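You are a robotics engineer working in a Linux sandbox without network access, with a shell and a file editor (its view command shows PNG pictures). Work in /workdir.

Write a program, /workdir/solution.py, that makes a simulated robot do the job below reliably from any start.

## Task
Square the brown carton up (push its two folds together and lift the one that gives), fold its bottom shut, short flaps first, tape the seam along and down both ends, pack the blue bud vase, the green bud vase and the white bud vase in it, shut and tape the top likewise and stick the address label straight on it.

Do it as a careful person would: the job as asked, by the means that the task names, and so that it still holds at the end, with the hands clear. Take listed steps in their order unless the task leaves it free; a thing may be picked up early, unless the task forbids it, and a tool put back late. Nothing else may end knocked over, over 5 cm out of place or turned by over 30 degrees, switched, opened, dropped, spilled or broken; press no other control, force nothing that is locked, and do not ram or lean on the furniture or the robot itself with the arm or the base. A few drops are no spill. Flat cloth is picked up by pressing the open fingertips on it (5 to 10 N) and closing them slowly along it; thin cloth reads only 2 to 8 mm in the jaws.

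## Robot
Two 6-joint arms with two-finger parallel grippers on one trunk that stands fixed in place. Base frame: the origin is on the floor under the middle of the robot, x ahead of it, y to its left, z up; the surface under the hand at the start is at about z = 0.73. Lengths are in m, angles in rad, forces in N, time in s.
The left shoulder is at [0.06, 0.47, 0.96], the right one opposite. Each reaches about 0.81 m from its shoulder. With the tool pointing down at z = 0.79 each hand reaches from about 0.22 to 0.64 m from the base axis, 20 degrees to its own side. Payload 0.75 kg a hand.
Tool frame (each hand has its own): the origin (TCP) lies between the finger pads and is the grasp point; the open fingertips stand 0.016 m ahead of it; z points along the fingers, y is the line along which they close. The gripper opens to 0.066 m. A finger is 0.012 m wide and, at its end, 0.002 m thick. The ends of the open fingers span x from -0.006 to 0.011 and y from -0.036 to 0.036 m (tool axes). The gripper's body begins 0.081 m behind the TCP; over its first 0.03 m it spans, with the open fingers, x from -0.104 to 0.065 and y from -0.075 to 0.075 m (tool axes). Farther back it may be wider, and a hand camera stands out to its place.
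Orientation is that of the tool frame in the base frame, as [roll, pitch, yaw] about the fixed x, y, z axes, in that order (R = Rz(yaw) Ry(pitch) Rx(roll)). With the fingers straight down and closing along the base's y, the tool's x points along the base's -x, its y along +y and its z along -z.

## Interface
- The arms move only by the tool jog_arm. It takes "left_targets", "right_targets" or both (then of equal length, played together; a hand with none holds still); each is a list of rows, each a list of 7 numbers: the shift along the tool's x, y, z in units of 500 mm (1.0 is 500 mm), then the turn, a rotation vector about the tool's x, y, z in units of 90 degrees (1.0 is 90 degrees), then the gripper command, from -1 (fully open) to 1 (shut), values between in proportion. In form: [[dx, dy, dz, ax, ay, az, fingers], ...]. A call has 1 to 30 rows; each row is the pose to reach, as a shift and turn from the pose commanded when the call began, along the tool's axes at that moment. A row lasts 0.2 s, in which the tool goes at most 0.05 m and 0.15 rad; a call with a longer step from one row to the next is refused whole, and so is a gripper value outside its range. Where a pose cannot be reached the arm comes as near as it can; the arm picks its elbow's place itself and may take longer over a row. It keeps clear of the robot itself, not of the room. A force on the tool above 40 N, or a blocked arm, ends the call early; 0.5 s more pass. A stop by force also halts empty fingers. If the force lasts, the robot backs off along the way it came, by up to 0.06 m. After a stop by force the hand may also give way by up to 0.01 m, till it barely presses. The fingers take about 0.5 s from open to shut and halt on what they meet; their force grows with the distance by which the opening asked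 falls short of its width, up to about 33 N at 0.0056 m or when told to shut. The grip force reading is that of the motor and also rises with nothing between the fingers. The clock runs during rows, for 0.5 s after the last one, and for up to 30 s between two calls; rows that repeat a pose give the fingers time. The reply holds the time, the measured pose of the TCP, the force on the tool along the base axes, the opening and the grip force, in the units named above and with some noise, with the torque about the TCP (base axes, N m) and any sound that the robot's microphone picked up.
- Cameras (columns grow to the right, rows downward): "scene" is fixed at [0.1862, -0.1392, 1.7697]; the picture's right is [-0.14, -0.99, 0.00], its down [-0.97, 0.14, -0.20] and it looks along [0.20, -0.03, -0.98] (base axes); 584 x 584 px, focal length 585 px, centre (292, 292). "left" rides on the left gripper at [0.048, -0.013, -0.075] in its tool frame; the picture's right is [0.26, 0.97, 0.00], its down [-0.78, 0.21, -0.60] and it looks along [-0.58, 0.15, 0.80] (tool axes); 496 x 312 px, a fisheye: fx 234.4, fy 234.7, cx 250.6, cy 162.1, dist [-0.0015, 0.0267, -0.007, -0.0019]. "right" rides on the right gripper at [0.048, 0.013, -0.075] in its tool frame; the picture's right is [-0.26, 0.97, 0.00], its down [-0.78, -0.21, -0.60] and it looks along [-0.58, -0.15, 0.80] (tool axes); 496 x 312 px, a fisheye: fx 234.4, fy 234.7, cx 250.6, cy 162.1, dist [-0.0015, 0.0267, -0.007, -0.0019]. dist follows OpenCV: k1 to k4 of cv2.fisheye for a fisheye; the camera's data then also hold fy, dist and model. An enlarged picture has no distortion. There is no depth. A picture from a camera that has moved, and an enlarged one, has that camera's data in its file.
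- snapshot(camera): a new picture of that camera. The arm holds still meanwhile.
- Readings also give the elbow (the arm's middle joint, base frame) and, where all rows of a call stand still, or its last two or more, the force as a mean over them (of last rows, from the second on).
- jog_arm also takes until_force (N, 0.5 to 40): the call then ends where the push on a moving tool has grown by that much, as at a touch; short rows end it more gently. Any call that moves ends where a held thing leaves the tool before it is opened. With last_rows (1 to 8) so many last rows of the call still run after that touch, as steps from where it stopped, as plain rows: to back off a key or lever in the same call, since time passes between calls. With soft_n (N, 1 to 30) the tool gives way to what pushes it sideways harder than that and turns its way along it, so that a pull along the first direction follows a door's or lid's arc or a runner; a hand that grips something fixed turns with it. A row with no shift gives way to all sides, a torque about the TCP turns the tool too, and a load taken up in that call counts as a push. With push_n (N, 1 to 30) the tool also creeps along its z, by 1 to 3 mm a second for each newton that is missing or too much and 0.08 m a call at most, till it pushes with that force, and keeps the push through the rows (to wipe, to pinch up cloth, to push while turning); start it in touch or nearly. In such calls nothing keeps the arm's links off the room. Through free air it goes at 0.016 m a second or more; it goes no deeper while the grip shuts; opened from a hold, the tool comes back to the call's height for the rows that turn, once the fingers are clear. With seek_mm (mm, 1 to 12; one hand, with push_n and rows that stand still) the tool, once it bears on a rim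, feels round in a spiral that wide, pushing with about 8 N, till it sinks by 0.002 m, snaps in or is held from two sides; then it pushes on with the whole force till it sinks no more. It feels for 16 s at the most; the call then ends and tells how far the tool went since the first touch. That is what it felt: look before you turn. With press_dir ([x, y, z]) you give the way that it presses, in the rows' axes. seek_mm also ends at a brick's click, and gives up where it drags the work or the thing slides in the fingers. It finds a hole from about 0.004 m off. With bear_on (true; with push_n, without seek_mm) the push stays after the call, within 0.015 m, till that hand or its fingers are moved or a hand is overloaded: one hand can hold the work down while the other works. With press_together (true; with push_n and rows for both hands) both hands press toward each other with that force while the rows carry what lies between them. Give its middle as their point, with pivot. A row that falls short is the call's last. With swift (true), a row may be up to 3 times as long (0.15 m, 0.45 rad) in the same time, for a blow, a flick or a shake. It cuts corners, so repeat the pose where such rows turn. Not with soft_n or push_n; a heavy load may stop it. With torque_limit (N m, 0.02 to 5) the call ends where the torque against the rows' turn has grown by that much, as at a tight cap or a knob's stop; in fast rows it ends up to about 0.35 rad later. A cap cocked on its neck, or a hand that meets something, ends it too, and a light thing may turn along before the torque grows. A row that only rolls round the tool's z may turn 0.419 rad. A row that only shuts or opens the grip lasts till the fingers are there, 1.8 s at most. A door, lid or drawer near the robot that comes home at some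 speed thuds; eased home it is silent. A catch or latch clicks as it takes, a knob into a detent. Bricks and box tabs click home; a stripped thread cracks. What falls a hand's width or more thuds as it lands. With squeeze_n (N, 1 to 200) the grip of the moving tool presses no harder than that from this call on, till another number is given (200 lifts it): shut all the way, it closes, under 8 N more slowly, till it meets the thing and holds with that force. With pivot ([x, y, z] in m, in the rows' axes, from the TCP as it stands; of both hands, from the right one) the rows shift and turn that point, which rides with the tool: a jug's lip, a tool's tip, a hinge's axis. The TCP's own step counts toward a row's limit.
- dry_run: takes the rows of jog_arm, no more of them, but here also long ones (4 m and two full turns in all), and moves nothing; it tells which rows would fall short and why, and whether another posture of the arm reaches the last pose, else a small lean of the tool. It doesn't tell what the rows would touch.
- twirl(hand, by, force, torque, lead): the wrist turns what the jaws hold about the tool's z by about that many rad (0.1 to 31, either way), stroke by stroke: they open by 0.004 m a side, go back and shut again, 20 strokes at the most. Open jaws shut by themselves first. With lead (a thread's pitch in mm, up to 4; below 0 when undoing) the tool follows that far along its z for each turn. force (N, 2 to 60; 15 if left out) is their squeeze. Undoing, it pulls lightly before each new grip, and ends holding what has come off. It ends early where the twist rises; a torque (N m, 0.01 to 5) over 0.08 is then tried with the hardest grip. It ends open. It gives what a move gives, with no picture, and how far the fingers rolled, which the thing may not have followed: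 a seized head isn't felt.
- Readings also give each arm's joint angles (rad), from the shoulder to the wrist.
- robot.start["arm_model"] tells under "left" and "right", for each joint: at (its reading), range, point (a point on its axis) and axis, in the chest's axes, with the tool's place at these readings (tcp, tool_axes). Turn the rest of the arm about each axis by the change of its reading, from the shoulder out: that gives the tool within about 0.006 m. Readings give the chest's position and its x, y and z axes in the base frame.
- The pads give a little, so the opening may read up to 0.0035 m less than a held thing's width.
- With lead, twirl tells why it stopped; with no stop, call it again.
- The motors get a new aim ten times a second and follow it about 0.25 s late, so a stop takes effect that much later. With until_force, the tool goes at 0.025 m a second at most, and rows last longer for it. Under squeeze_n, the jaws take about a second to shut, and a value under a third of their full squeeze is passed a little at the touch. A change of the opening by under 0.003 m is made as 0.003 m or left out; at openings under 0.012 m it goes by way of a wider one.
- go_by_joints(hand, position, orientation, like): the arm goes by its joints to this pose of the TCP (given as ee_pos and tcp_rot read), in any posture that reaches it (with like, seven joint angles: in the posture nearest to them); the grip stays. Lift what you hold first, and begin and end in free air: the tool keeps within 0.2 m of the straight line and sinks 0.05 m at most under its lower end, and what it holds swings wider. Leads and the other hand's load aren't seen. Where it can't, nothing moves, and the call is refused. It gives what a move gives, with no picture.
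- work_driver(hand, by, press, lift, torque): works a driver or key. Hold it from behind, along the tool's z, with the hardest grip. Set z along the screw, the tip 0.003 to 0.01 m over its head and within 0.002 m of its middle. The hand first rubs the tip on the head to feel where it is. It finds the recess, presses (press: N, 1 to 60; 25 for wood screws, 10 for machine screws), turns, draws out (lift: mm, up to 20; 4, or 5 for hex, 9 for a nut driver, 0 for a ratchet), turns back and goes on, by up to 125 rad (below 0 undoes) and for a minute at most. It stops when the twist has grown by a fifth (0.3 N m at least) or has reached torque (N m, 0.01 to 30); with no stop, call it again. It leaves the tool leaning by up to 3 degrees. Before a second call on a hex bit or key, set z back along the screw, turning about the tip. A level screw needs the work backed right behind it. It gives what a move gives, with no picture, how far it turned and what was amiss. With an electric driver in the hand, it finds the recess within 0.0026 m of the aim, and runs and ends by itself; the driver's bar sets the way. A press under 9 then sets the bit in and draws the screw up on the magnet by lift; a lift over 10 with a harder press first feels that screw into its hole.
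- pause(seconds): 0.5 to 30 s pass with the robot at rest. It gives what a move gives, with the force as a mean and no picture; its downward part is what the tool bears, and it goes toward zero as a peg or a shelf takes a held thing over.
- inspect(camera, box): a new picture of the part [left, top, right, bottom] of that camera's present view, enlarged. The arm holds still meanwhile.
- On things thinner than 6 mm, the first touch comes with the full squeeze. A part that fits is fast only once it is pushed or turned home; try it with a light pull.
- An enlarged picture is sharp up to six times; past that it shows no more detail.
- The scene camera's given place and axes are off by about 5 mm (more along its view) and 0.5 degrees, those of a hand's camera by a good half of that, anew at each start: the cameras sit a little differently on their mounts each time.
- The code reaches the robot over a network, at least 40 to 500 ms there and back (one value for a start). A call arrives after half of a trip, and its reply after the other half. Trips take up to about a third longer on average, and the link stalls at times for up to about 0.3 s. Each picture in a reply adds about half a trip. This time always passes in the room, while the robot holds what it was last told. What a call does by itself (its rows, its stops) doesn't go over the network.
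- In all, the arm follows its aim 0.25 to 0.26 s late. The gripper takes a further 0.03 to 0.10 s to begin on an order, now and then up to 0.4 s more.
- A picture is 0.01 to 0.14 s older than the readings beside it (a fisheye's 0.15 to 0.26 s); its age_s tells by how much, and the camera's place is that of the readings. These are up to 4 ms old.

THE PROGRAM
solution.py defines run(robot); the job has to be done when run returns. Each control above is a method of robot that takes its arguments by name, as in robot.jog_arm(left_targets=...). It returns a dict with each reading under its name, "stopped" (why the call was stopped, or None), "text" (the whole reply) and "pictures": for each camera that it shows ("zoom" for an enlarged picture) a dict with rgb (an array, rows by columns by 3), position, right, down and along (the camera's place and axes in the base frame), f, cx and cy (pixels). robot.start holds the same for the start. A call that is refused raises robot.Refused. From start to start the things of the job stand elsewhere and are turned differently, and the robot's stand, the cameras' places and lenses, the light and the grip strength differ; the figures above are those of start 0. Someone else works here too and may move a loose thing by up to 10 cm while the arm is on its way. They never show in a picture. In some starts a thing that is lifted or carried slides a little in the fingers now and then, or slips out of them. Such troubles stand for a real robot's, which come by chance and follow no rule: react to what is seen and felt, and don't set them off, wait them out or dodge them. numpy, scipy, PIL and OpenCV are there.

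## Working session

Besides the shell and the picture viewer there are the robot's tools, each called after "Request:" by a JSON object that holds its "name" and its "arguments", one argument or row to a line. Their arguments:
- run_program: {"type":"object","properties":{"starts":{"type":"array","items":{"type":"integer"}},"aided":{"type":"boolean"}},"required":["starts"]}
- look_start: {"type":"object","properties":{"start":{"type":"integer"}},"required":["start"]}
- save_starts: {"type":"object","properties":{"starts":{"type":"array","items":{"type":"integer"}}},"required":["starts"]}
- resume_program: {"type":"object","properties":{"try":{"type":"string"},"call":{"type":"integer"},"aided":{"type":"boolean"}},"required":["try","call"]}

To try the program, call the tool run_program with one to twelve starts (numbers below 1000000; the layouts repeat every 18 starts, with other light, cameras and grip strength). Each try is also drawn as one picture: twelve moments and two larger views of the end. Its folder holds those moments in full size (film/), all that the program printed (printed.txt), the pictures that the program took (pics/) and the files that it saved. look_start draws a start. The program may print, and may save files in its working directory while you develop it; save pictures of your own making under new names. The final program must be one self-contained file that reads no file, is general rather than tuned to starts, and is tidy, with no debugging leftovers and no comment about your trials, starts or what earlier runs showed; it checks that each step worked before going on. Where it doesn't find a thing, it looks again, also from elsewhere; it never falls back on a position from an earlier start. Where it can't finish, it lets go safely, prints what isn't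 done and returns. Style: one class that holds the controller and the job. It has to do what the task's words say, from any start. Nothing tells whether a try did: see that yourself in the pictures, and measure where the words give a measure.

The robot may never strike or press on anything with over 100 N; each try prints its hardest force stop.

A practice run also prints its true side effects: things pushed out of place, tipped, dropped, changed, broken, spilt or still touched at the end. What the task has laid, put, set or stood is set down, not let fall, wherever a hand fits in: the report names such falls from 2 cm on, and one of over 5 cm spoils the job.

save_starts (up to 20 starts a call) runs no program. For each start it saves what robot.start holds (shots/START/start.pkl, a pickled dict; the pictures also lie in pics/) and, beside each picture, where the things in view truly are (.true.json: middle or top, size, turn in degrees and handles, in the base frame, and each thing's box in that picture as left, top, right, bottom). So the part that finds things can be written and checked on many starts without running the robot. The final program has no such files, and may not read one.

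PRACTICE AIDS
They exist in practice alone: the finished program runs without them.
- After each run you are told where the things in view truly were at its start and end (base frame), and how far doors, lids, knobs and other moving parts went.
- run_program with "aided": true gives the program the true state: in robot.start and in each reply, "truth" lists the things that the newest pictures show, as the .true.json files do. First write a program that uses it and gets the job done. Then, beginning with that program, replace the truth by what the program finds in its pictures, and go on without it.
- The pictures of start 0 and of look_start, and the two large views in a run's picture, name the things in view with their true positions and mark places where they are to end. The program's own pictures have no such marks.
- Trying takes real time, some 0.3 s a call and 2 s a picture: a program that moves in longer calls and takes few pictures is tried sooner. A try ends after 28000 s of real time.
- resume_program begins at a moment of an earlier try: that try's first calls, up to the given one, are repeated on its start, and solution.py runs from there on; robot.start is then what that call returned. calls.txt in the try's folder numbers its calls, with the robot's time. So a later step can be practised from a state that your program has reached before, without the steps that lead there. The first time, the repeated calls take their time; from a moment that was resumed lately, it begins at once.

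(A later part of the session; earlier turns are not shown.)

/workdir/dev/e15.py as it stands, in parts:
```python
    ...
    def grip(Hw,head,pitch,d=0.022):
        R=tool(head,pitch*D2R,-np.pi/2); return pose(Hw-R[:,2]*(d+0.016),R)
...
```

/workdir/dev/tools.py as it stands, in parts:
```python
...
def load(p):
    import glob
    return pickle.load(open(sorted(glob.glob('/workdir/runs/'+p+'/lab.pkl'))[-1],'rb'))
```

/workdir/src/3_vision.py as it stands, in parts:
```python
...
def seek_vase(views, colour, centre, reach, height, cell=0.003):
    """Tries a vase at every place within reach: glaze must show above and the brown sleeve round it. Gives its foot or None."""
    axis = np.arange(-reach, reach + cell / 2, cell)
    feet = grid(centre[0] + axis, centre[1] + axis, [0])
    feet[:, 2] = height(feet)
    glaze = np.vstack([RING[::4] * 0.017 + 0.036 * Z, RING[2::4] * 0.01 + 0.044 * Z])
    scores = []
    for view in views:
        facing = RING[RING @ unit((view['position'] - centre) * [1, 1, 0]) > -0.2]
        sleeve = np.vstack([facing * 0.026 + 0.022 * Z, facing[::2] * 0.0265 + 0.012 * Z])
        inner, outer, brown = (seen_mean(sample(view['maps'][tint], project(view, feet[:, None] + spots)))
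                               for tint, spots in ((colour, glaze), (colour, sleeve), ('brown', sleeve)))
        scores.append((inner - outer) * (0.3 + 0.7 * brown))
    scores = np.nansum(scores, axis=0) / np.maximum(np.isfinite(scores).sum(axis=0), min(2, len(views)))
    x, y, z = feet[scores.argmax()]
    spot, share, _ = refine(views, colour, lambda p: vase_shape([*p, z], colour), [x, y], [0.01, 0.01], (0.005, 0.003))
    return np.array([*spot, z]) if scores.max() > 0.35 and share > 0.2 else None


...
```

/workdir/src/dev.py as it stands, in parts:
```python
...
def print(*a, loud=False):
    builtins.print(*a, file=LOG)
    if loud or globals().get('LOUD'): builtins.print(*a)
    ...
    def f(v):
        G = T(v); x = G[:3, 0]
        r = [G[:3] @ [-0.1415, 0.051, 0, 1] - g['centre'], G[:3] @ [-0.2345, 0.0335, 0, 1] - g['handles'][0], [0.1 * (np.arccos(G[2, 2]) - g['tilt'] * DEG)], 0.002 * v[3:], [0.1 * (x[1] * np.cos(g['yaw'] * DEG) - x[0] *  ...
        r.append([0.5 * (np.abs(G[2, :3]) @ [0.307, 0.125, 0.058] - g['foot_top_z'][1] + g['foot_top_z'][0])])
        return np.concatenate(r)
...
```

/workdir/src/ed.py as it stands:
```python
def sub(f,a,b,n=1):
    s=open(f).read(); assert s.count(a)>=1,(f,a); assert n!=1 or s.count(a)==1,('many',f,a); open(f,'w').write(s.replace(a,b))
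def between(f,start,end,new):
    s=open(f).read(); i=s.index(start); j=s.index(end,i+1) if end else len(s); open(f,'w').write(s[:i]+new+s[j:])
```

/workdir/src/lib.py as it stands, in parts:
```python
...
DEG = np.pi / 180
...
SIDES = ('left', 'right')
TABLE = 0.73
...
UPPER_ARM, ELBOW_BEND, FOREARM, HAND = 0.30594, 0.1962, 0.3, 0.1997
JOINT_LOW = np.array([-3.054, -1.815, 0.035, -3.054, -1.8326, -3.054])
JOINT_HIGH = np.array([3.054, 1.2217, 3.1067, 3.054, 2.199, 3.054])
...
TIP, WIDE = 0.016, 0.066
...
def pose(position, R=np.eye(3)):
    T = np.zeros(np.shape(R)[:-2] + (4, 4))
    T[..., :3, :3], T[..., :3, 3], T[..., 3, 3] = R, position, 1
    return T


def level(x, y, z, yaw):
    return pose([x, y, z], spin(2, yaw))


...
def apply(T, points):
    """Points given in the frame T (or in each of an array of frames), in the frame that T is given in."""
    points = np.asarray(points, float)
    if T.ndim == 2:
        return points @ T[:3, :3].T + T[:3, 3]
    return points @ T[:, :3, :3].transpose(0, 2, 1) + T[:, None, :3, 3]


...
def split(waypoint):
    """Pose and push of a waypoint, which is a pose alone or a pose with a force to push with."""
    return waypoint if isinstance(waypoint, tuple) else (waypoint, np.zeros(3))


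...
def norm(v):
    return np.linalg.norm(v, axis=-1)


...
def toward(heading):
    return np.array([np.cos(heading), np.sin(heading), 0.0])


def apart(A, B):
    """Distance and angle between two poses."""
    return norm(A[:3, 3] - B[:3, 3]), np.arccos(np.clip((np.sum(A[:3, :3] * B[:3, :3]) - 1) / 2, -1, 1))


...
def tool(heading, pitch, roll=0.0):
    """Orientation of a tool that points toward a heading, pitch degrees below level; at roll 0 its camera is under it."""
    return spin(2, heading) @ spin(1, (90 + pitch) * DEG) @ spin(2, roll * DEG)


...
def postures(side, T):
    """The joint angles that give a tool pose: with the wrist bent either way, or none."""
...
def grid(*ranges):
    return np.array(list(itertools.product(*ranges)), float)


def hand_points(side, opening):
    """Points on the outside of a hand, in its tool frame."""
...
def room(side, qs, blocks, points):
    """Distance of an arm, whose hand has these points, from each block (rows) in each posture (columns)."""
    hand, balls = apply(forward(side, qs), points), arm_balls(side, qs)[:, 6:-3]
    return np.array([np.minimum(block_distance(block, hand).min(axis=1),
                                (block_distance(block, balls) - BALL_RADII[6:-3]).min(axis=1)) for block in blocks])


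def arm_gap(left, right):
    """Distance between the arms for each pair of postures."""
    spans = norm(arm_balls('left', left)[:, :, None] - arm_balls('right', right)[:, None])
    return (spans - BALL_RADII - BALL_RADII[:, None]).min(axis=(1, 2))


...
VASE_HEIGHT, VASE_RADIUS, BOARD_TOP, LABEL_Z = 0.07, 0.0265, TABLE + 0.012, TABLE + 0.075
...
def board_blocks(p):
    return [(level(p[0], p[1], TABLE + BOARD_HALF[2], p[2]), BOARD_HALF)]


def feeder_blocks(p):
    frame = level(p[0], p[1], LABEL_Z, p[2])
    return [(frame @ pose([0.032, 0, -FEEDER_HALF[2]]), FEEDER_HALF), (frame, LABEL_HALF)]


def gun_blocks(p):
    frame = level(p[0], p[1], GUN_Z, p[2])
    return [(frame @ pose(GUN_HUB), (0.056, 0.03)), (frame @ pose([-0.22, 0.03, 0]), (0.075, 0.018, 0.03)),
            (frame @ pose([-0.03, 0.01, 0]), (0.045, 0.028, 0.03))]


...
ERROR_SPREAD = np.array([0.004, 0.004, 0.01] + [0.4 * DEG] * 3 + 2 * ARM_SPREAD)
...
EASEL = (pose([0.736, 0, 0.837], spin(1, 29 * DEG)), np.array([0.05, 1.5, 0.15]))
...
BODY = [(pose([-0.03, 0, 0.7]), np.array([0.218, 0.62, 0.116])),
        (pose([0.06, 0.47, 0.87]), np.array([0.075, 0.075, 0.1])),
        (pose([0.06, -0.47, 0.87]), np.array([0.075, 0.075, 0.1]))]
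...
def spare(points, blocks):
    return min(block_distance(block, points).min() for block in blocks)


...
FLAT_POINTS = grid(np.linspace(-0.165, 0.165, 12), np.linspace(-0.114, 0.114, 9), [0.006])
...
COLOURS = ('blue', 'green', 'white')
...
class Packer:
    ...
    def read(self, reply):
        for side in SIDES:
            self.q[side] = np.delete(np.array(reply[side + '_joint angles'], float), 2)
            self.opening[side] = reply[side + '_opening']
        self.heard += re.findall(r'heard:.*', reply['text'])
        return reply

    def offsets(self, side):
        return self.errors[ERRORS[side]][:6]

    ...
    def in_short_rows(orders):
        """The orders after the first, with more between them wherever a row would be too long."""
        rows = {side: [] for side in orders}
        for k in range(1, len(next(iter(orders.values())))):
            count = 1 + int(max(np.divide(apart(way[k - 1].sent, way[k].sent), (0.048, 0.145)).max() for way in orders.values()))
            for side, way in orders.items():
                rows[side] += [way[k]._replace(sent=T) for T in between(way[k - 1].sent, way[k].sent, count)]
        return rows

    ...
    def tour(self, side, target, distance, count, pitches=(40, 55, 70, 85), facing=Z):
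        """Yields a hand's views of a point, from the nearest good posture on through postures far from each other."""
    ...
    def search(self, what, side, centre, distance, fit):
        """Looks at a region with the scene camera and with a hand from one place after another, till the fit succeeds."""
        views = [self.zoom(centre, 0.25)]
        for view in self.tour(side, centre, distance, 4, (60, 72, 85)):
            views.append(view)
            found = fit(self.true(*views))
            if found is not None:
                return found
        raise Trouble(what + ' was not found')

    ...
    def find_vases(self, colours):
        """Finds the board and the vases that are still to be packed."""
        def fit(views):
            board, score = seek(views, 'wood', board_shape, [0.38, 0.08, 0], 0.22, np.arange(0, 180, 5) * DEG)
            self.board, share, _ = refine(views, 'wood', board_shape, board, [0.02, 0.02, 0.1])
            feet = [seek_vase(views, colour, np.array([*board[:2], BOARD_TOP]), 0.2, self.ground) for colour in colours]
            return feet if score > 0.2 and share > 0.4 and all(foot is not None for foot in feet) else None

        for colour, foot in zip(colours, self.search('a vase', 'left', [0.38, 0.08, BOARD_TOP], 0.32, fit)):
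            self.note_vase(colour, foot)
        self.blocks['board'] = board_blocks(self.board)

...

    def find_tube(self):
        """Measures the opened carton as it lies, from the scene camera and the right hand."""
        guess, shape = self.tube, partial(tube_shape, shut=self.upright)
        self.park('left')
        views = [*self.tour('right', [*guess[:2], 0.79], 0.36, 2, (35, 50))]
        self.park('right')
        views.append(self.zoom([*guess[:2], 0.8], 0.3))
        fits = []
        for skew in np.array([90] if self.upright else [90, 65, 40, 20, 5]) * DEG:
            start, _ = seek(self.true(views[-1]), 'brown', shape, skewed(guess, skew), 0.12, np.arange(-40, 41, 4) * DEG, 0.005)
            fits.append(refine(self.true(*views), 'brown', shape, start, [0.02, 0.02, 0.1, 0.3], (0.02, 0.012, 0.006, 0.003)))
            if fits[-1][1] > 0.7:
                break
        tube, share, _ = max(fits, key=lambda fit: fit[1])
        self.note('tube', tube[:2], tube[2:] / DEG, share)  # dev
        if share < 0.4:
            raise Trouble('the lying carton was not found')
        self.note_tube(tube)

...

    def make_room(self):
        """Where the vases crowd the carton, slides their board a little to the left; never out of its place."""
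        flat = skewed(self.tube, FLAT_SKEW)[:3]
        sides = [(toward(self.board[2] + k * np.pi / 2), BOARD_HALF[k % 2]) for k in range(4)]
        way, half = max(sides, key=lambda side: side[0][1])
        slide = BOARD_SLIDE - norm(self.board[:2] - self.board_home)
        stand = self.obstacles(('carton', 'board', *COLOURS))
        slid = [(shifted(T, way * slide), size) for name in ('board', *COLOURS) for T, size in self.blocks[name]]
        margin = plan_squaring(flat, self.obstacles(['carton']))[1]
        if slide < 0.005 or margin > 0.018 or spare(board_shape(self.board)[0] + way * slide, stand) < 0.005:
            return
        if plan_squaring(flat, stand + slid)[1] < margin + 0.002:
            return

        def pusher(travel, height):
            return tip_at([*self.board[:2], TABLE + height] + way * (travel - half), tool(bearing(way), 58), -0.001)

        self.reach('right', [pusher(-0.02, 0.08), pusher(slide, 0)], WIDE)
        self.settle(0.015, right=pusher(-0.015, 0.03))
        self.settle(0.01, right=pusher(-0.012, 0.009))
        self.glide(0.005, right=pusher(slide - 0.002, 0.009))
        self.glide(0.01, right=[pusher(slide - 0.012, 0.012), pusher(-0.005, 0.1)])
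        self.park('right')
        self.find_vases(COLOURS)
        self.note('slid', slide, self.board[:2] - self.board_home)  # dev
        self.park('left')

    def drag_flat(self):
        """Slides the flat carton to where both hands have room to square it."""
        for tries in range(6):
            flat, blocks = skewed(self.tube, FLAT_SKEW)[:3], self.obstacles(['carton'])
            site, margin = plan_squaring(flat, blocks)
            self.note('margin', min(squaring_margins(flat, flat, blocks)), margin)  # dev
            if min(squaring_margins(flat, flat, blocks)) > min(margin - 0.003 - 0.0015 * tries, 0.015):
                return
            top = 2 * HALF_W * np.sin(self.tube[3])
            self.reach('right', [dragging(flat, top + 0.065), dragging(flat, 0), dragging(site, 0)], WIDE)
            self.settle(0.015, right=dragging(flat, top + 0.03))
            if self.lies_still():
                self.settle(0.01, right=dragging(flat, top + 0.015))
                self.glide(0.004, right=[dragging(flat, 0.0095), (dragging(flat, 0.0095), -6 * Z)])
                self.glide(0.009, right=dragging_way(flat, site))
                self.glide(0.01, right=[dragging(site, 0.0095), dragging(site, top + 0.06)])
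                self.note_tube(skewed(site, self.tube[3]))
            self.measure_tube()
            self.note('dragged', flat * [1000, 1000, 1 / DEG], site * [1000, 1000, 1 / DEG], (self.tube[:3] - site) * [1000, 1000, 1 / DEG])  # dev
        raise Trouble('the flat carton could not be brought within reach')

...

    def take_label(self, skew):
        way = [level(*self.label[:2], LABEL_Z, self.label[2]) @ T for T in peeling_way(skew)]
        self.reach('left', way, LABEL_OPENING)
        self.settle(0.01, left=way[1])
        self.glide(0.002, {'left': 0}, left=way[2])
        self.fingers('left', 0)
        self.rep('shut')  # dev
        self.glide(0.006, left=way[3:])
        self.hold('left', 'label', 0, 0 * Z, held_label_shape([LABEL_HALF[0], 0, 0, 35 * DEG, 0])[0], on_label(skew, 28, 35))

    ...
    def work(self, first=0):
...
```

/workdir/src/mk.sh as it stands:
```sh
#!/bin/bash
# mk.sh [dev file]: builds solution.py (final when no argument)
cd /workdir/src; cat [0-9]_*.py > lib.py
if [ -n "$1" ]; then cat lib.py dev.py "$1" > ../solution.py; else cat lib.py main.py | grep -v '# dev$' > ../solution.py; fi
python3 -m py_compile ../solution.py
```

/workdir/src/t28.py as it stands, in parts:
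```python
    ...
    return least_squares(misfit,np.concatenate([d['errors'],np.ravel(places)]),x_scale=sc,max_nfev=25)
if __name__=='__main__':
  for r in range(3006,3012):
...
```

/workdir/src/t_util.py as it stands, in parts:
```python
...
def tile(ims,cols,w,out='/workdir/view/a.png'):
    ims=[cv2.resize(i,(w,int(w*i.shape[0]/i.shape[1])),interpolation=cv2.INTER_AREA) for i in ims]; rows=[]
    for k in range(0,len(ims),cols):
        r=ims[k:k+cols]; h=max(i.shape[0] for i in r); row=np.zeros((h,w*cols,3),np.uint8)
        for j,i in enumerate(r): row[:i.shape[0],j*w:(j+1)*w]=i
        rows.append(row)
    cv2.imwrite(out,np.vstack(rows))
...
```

View /workdir/view/a.png

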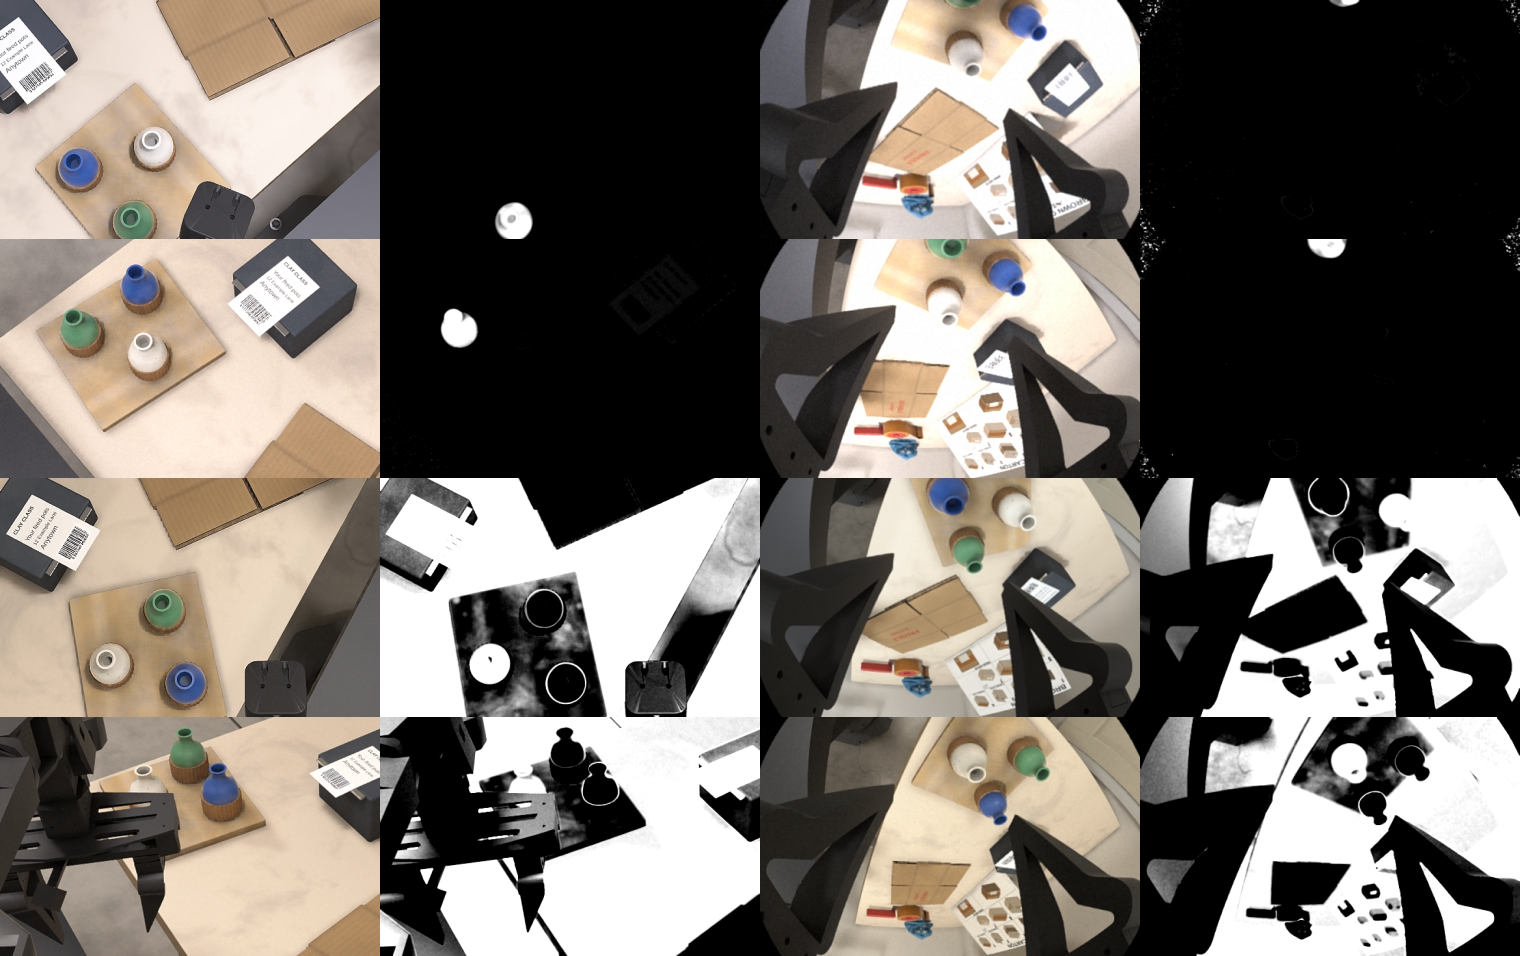

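```bash
cd /workdir/src; python3 - <<'E'
from ed import *
sub('3_vision.py',"scores.max() > 0.35 and share > 0.2","scores.max() > 0.55 and share > 0.2")
sub('7_find.py',"""        for colour, foot in zip(colours, self.search('a vase', 'left', [0.38, 0.08, BOARD_TOP], 0.32, fit)):""","""        guess = (0.38, 0.08) if self.board is None else self.board[:2]
        for colour, foot in zip(colours, self.search('a vase', 'left', [*guess, BOARD_TOP], 0.32, fit)):""")
sub('7_find.py',"self.tour(side, centre, distance, 4, (60, 72, 85))","self.tour(side, centre, distance, 5, (60, 72, 85))")
# joint-step limit per row
sub('6_control.py',"""            count = 1 + int(max(np.divide(apart(way[k - 1].sent, way[k].sent), (0.048, 0.145)).max() for way in orders.values()))
""","""            steps = [(*apart(way[k - 1].sent, way[k].sent), np.abs(way[k].aim - way[k - 1].aim).max()) for way in orders.values()]
            count = 1 + int(np.divide(steps, (0.048, 0.145, 0.16)).max())
""")
E
cat > mock.py <<'E'
"""Kinematic mock: ideal physics and perception, checks of reach and clearance."""
import sys,pickle,time,traceback,collections,os
import numpy as np
import lib
from lib import *
np.set_printoptions(precision=3,suppress=True,linewidth=200)
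L=pickle.load(open('/workdir/src/layouts.pkl','rb'))
PAT={'blue':(0.0475,0.043),'green':(-0.0485,0.0355),'white':(0.005,-0.043)}
def outline_pts(solids): 
    P=np.vstack(solids); return np.vstack([P]+[(P+np.roll(P,k,0))/2 for k in(1,2,4)])
def layout(seed):
    r=np.random.default_rng(seed)
    if seed<18:
        l=L[seed]; return dict(flat=l['flat'].copy(),board=l['board'].copy(),label=l['label'].copy(),gun=l['gun'].copy(),vases={c:f.copy() for c,f in l['vases'].items()})
    while True:
        l=L[r.integers(18)]; sh=np.array([r.uniform(-.02,.02),r.uniform(-.025,.025),0])
        j=lambda p,a:p+sh+np.array([r.uniform(-.02,.02),r.uniform(-.02,.02),r.uniform(-a,a)*DEG])
        flat,board,label,gun=j(l['flat'],15),j(l['board'],180),j(l['label'],10),j(l['gun'],10)
        F=apply(level(*flat[:2],TABLE,flat[2]),FLAT_POINTS); B=apply(board_blocks(board)[0][0],grid(np.linspace(-.095,.095,7),np.linspace(-.085,.085,7),[0]))
        if spare(F,board_blocks(board)+feeder_blocks(label)+gun_blocks(gun))<0.015 or spare(B,feeder_blocks(label))<0.008: continue
        if not(0.32<board[0]<0.43 and -0.03<board[1]<0.2 and 0.36<flat[0]<0.51 and -128*DEG<flat[2]<-44*DEG and 0.47<label[0]<0.61 and -22*DEG<label[2]<33*DEG and -20*DEG<gun[2]<25*DEG and .5<gun[0]<.66 and -.74<gun[1]<-.43): continue
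        return dict(flat=flat,board=board,label=label,gun=gun,vases={c:apply(level(*board[:2],BOARD_TOP,board[2]),[*p,0]) for c,p in PAT.items()})
class Refused(Exception): pass
class Robot:
    Refused=Refused
    def __init__(s):
        s.start={'text':''}
        for side,p in(('left',[.345,.08,.981]),('right',[.409,-.291,.981])):
            s.start[side+'_joint angles']=np.insert(postures(side,pose(p,tool(0,90)))[0],2,0); s.start[side+'_opening']=WIDE
class Mock(Packer):
    def __init__(s,seed):
        super().__init__(Robot()); s.W=layout(seed); s.r=np.random.default_rng(seed+1000); s.worst={}; s.notes=[]; s.tag=''; s.troubles=[]; s.rows=0
        s.E=s.r.normal(size=30)*ERROR_SPREAD*0.8
    def jit(s,mm,deg): return np.r_[s.r.uniform(-mm,mm,2)/1000,s.r.uniform(-deg,deg)*DEG]
    def where(s): return '/'.join(f.name for f in traceback.extract_stack() if f.filename.endswith('lib.py') and f.name not in('work','attempt','glide','settle','play','swing','ferry','both','<lambda>'))[-60:]
    def low(s,key,v):
        if v<s.worst.get(key,(9,))[0]: s.worst[key]=(float(v),s.where())
    def check(s,ways,jog):
        n=max(map(len,ways.values())); Q={side:(np.array(ways[side]) if side in ways else np.tile(s.order[side].aim,(n,1))) for side in SIDES}
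        T={side:Q[side]+s.offsets(side) for side in SIDES}
        s.low('arms',arm_gap(T['left'],T['right']).min())
        for side in ways:
            q=Q[side]; s.low('limit',min((q-JOINT_LOW).min(),(JOINT_HIGH-q).min()))
            if jog and n>1: s.low('wrist',np.abs(q[:,4]).min()); s.low('elbow',q[:,2].min()-ELBOW_BEND)
            P=np.vstack([hand_points(side,s.grip[side]),s.load[side].points])
            s.low('body',room(side,q,BODY,hand_points(side,s.grip[side])).min()+0.016); s.low('easel',room(side,T[side],[EASEL],P).min())
            w=s.where()
            for name,blocks in s.blocks.items():
                if name in('robot','easel','unknown'): continue
                if name=='carton' and(jog and not w.endswith('travel')): continue
                if name=='gun' and('_gun' in w and side=='right'): continue
                if name=='feeder' and 'take_label' in w: continue
                if name=='board' and('make_room' in w or 'vase' in w): continue
                if name in COLOURS and name in s.tag and 'vase' in w: continue
                s.low('vase' if name in COLOURS else name,room(side,T[side],blocks,P).min())
    def play(s,orders,grips=(),**o):
        s.grip.update(grips); s.check({side:[x.aim for x in w] for side,w in orders.items()},True); s.rows+=len(next(iter(orders.values())))
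        for side,w in orders.items():
            s.order[side]=w[-1]; s.q[side]=w[-1].aim.copy(); s.opening[side]=max(s.grip[side],0.021 if s.load[side].name else 0.0)
        s.heard.append('rip')
    def send_by_joints(s,side,order):
        a=s.order[side].aim; s.check({side:np.linspace(a,order.aim,3+int(np.abs(order.aim-a).max()/0.08))},False)
        s.order[side]=order; s.q[side]=order.aim.copy(); return {'stopped':None}
    def wait(s,t): pass
    def learn(s,*a): pass
    def note(s,*a): s.notes.append(a)
    def rep(s,*a): pass
    def legs(s,v,*a): return v
    def snapshot(s,c): return {'camera':c}
    def zoom(s,*a): return {'camera':'scene'}
    def true(s,*v): return list(v)
    def find_flat(s,*a): return s.W['flat'].copy(),{'camera':'scene'}
    def lies_still(s): return True
    def measure_grasp(s): pass
    def note_tube(s,t):
        super().note_tube(t)
        if 'drag_flat' in s.where() and 'measure' not in s.where(): s.W['flat']=np.array(t[:3])+s.jit(5,2.5)
    def find_vases(s,colours):
        if s.where().endswith('make_room'):
            way=max([toward(s.board[2]+k*np.pi/2) for k in range(4)],key=lambda w:w[1])*(0.038-norm(s.board[:2]-s.board_home))
            s.W['board']=s.W['board']+way; s.W['vases']={c:f+way for c,f in s.W['vases'].items()}
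        super().find_vases(colours)
    def note_vase(s,c,f): super().note_vase(c,f); s.W['vases'][c]=f
    def fit_box(s,views,guess,*a):
        p=np.array(guess); p[:3]+=s.jit(4,1.5) if len(views)>1 else s.jit(1,.3); return p,0.9
    def attempt(s,name,step): s.tag=name; return super().attempt(name,step)
    def recover(s): s.troubles.append((s.tag,str(sys.exc_info()[1]),'/'.join(f.name for f in traceback.extract_tb(sys.exc_info()[2]))[-70:])); raise StopIteration
M=None
def seek_(views,tint,shape,guess,*a):
    return np.array({'wood':M.W['board'],'navy':M.W['label'],'paper':M.W['label'],'red':M.W['gun']}.get(tint,guess),float),0.9
def refine_(views,tint,shape,guess,*a):
    p=np.array(guess,float)
    if M.where().endswith('find_tube'): p[:3]+=M.jit(8,4)
    return p,0.9,100
lib.seek,lib.refine=seek_,refine_
lib.seek_vase=lambda v,c,*a:M.W['vases'][c].copy()
lib.vase_below=lambda v,f:f+M.jit(2,0)
lib.trace_flat=lambda *a:1
lib.calibrate=lambda si,pl,e:(M.E,pl)
lib.colours_at=lambda v,p:np.exp(M.r.normal(size=(len(p),3))*9)
lib.print=lambda *a:None
LIM=dict(arms=-0.03,limit=0.02,wrist=0.1,elbow=0.25,body=0.01,easel=0.005,vase=0.004,feeder=0.002,gun=0.002,board=-0.001,carton=-0.012)
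def one(seed):
    global M
    M=Mock(seed); t=time.time(); 
    try: M.work()
    except StopIteration: pass
    except Exception: M.troubles.append(traceback.format_exc()[-500:])
    return dict(seed=seed,t=time.time()-t,troubles=M.troubles,worst=M.worst,notes=M.notes,site=M.site,rows=M.rows)
if __name__=='__main__':
    from multiprocessing import Pool
    seeds=[x for a in sys.argv[1:] for x in(range(*map(int,a.split(':'))) if ':' in a else[int(a)])]; out=[]
    for r in Pool(2).imap(one,seeds):
        out.append(r); bad=['%s %.3f %s'%(k,v,w[-44:]) for k,(v,w) in r['worst'].items() if v<LIM[k]]
        if bad or r['troubles']: print(r['seed'],*r['troubles'],*bad,sep=' | ',flush=True)
    pickle.dump(out,open('/workdir/src/mock.pkl','wb'))
    print('n',len(out),'failed',sum(bool(r['troubles']) for r in out),'time %.0f'%np.mean([r['t'] for r in out]),{k:np.percentile([r['worst'][k][0] for r in out if k in r['worst']],[0,10,50]).round(3).tolist() for k in LIM})
E
./mk.sh x/all.py; export OMP_NUM_THREADS=1 OPENBLAS_NUM_THREADS=1; time python3 mock.py 0:18
```

```text
0 | ('folding the short bottom flaps', 'the right arm cannot reach the work', 'attempt/shut_short/fold_short_flaps/bring/reach') | vase -0.015 square/make_room
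1 | ('folding the short bottom flaps', 'the right arm cannot reach the work', 'attempt/shut_short/fold_short_flaps/bring/reach') | vase -0.014 square/make_room
2 | ('folding the short bottom flaps', 'the right arm cannot reach the work', 'attempt/shut_short/fold_short_flaps/bring/reach') | vase -0.015 square/make_room
3 | ('folding the short bottom flaps', 'the right arm cannot reach the work', 'attempt/shut_short/fold_short_flaps/bring/reach') | vase -0.015 square/make_room
4 | easel -0.008 shut_and_tape/put_gun | vase 0.003 square/make_room
5 | feeder 0.001 square/open_carton | wrist 0.001 stick_label/lay_label/reach/travel
6 | wrist 0.001 stick_label/lay_label/reach/travel
7 | body 0.008 stand/stand_carton | wrist 0.007 stick_label/lay_label/reach/travel
8 | wrist 0.005 stick_label/lay_label/reach/travel
9 | ('folding the short bottom flaps', 'the right arm cannot reach the work', 'attempt/shut_short/fold_short_flaps/bring/reach') | vase -0.002 square/open_carton | gun -0.004 square/open_carton
10 | ('folding the short bottom flaps', 'the right arm cannot reach the work', 'attempt/shut_short/fold_short_flaps/bring/reach') | vase 0.002 square/make_room
11 | vase -0.015 square/make_room
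12 | ('spreading the bottom flaps', 'the left arm cannot reach a pose', 'attempt/spread/spread_flaps/lift_off/glide') | vase -0.015 square/make_room
13 | vase -0.015 square/make_room
14 | ('folding the short bottom flaps', 'the right arm cannot reach the work', 'attempt/shut_short/fold_short_flaps/bring/reach') | vase -0.015 square/make_room | wrist 0.072 square/open_carton
15 | ('folding the short bottom flaps', 'the right arm cannot reach the work', 'attempt/shut_short/fold_short_flaps/bring/reach') | vase 0.002 square/make_room
16 | ('folding the short bottom flaps', 'the right arm cannot reach the work', 'attempt/shut_short/fold_short_flaps/bring/reach')
17 | ('folding the short bottom flaps', 'the right arm cannot reach the work', 'attempt/shut_short/fold_short_flaps/bring/reach')
n 18 failed 11 time 10 {'arms': [-0.018, -0.018, 0.017], 'limit': [0.027, 0.08, 0.144], 'wrist': [0.001, 0.004, 0.265], 'elbow': [0.28, 0.293, 0.321], 'body': [0.008, 0.019, 0.035], 'easel': [-0.008, 0.026, 0.068], 'vase': [-0.015, -0.015, 0.0], 'feeder': [0.001, 0.01, 0.044], 'gun': [-0.004, 0.008, 0.022], 'board': [0.004, 0.004, 0.007], 'carton': [0.023, 0.023, 0.035]}
real	1m34.030s
user	3m2.466s
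sys	0m0.837s
```

```bash
cd /workdir/src; ls -la; wc -l [0-9]_*.py; cp -r /workdir/src /workdir/src_bak4 2>/dev/null
```

```text
total 28308
drwxr-xr-x  3 agent agent     4096 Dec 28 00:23 .
drwxr-xr-x 13 agent agent     4096 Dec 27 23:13 ..
-rw-r--r--  1 agent agent    11140 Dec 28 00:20 1_base.py
-rw-r--r--  1 agent agent     5082 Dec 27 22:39 2_models.py
-rw-r--r--  1 agent agent    12097 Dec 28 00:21 3_vision.py
-rw-r--r--  1 agent agent     2783 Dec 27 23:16 4_calibration.py
-rw-r--r--  1 agent agent    17691 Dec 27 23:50 5_moves.py
-rw-r--r--  1 agent agent    14647 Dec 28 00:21 6_control.py
-rw-r--r--  1 agent agent     8911 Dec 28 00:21 7_find.py
-rw-r--r--  1 agent agent    29053 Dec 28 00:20 8_stages.py
-rw-r--r--  1 agent agent     4336 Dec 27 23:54 9_job.py
-rw-r--r--  1 agent agent     9242 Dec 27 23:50 dev.py
-rw-r--r--  1 agent agent      484 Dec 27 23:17 e1.py
-rw-r--r--  1 agent agent      291 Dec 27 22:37 ed.py
-rw-r--r--  1 agent agent     8420 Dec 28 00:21 layouts.pkl
-rw-r--r--  1 agent agent   105740 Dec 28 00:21 lib.py
-rw-r--r--  1 agent agent       42 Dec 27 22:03 main.py
-rwxr-xr-x  1 agent agent      280 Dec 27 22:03 mk.sh
-rw-r--r--  1 agent agent   134652 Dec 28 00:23 mock.pkl
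-rw-r--r--  1 agent agent     7633 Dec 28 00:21 mock.py
-rw-r--r--  1 agent agent 28386851 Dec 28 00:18 near.pkl
-rw-r--r--  1 agent agent     1130 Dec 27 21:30 sites.pkl
-rw-r--r--  1 agent agent      817 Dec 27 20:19 t1.py
-rw-r--r--  1 agent agent      552 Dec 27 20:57 t10.py
-rw-r--r--  1 agent agent      872 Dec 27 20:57 t11.py
-rw-r--r--  1 agent agent      563 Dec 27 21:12 t12.py
-rw-r--r--  1 agent agent     1274 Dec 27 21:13 t13.py
-rw-r--r--  1 agent agent     2066 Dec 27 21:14 t14.py
-rw-r--r--  1 agent agent      689 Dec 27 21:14 t15.py
-rw-r--r--  1 agent agent     1531 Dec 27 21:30 t16.py
-rw-r--r--  1 agent agent      633 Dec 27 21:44 t17.py
-rw-r--r--  1 agent agent      684 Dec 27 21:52 t18.py
-rw-r--r--  1 agent agent      741 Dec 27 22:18 t19.py
-rw-r--r--  1 agent agent      747 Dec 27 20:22 t2.py
-rw-r--r--  1 agent agent      927 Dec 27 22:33 t20.py
-rw-r--r--  1 agent agent     1700 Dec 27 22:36 t21.py
-rw-r--r--  1 agent agent     1422 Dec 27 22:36 t22.py
-rw-r--r--  1 agent agent      954 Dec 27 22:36 t23.py
-rw-r--r--  1 agent agent     1218 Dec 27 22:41 t24.py
-rw-r--r--  1 agent agent      400 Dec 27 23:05 t25.py
-rw-r--r--  1 agent agent      707 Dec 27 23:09 t26.py
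-rw-r--r--  1 agent agent     1251 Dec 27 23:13 t27.py
-rw-r--r--  1 agent agent     1994 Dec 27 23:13 t28.py
-rw-r--r--  1 agent agent      315 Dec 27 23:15 t29.py
-rw-r--r--  1 agent agent     1122 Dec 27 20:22 t3.py
-rw-r--r--  1 agent agent      232 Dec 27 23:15 t30.py
-rw-r--r--  1 agent agent      296 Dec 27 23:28 t31.py
-rw-r--r--  1 agent agent     1729 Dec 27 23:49 t32.py
-rw-r--r--  1 agent agent      789 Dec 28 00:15 t33.py
-rw-r--r--  1 agent agent      593 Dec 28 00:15 t34.py
-rw-r--r--  1 agent agent     1788 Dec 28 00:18 t35.py
-rw-r--r--  1 agent agent      533 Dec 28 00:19 t36.py
-rw-r--r--  1 agent agent      716 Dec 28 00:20 t37.py
-rw-r--r--  1 agent agent     1231 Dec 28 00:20 t38.py
-rw-r--r--  1 agent agent      677 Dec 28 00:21 t39.py
-rw-r--r--  1 agent agent      755 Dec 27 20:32 t4.py
-rw-r--r--  1 agent agent     1679 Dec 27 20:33 t5.py
-rw-r--r--  1 agent agent      989 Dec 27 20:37 t6.py
-rw-r--r--  1 agent agent      490 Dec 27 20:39 t7.py
-rw-r--r--  1 agent agent     2245 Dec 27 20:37 t8.py
-rw-r--r--  1 agent agent      411 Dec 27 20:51 t9.py
-rw-r--r--  1 agent agent     1711 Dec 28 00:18 t_util.py
drwxr-xr-x  2 agent agent     4096 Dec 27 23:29 x
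   283 1_base.py
   127 2_models.py
   216 3_vision.py
    49 4_calibration.py
   347 5_moves.py
   271 6_control.py
   164 7_find.py
   510 8_stages.py
   117 9_job.py
  2084 total
```

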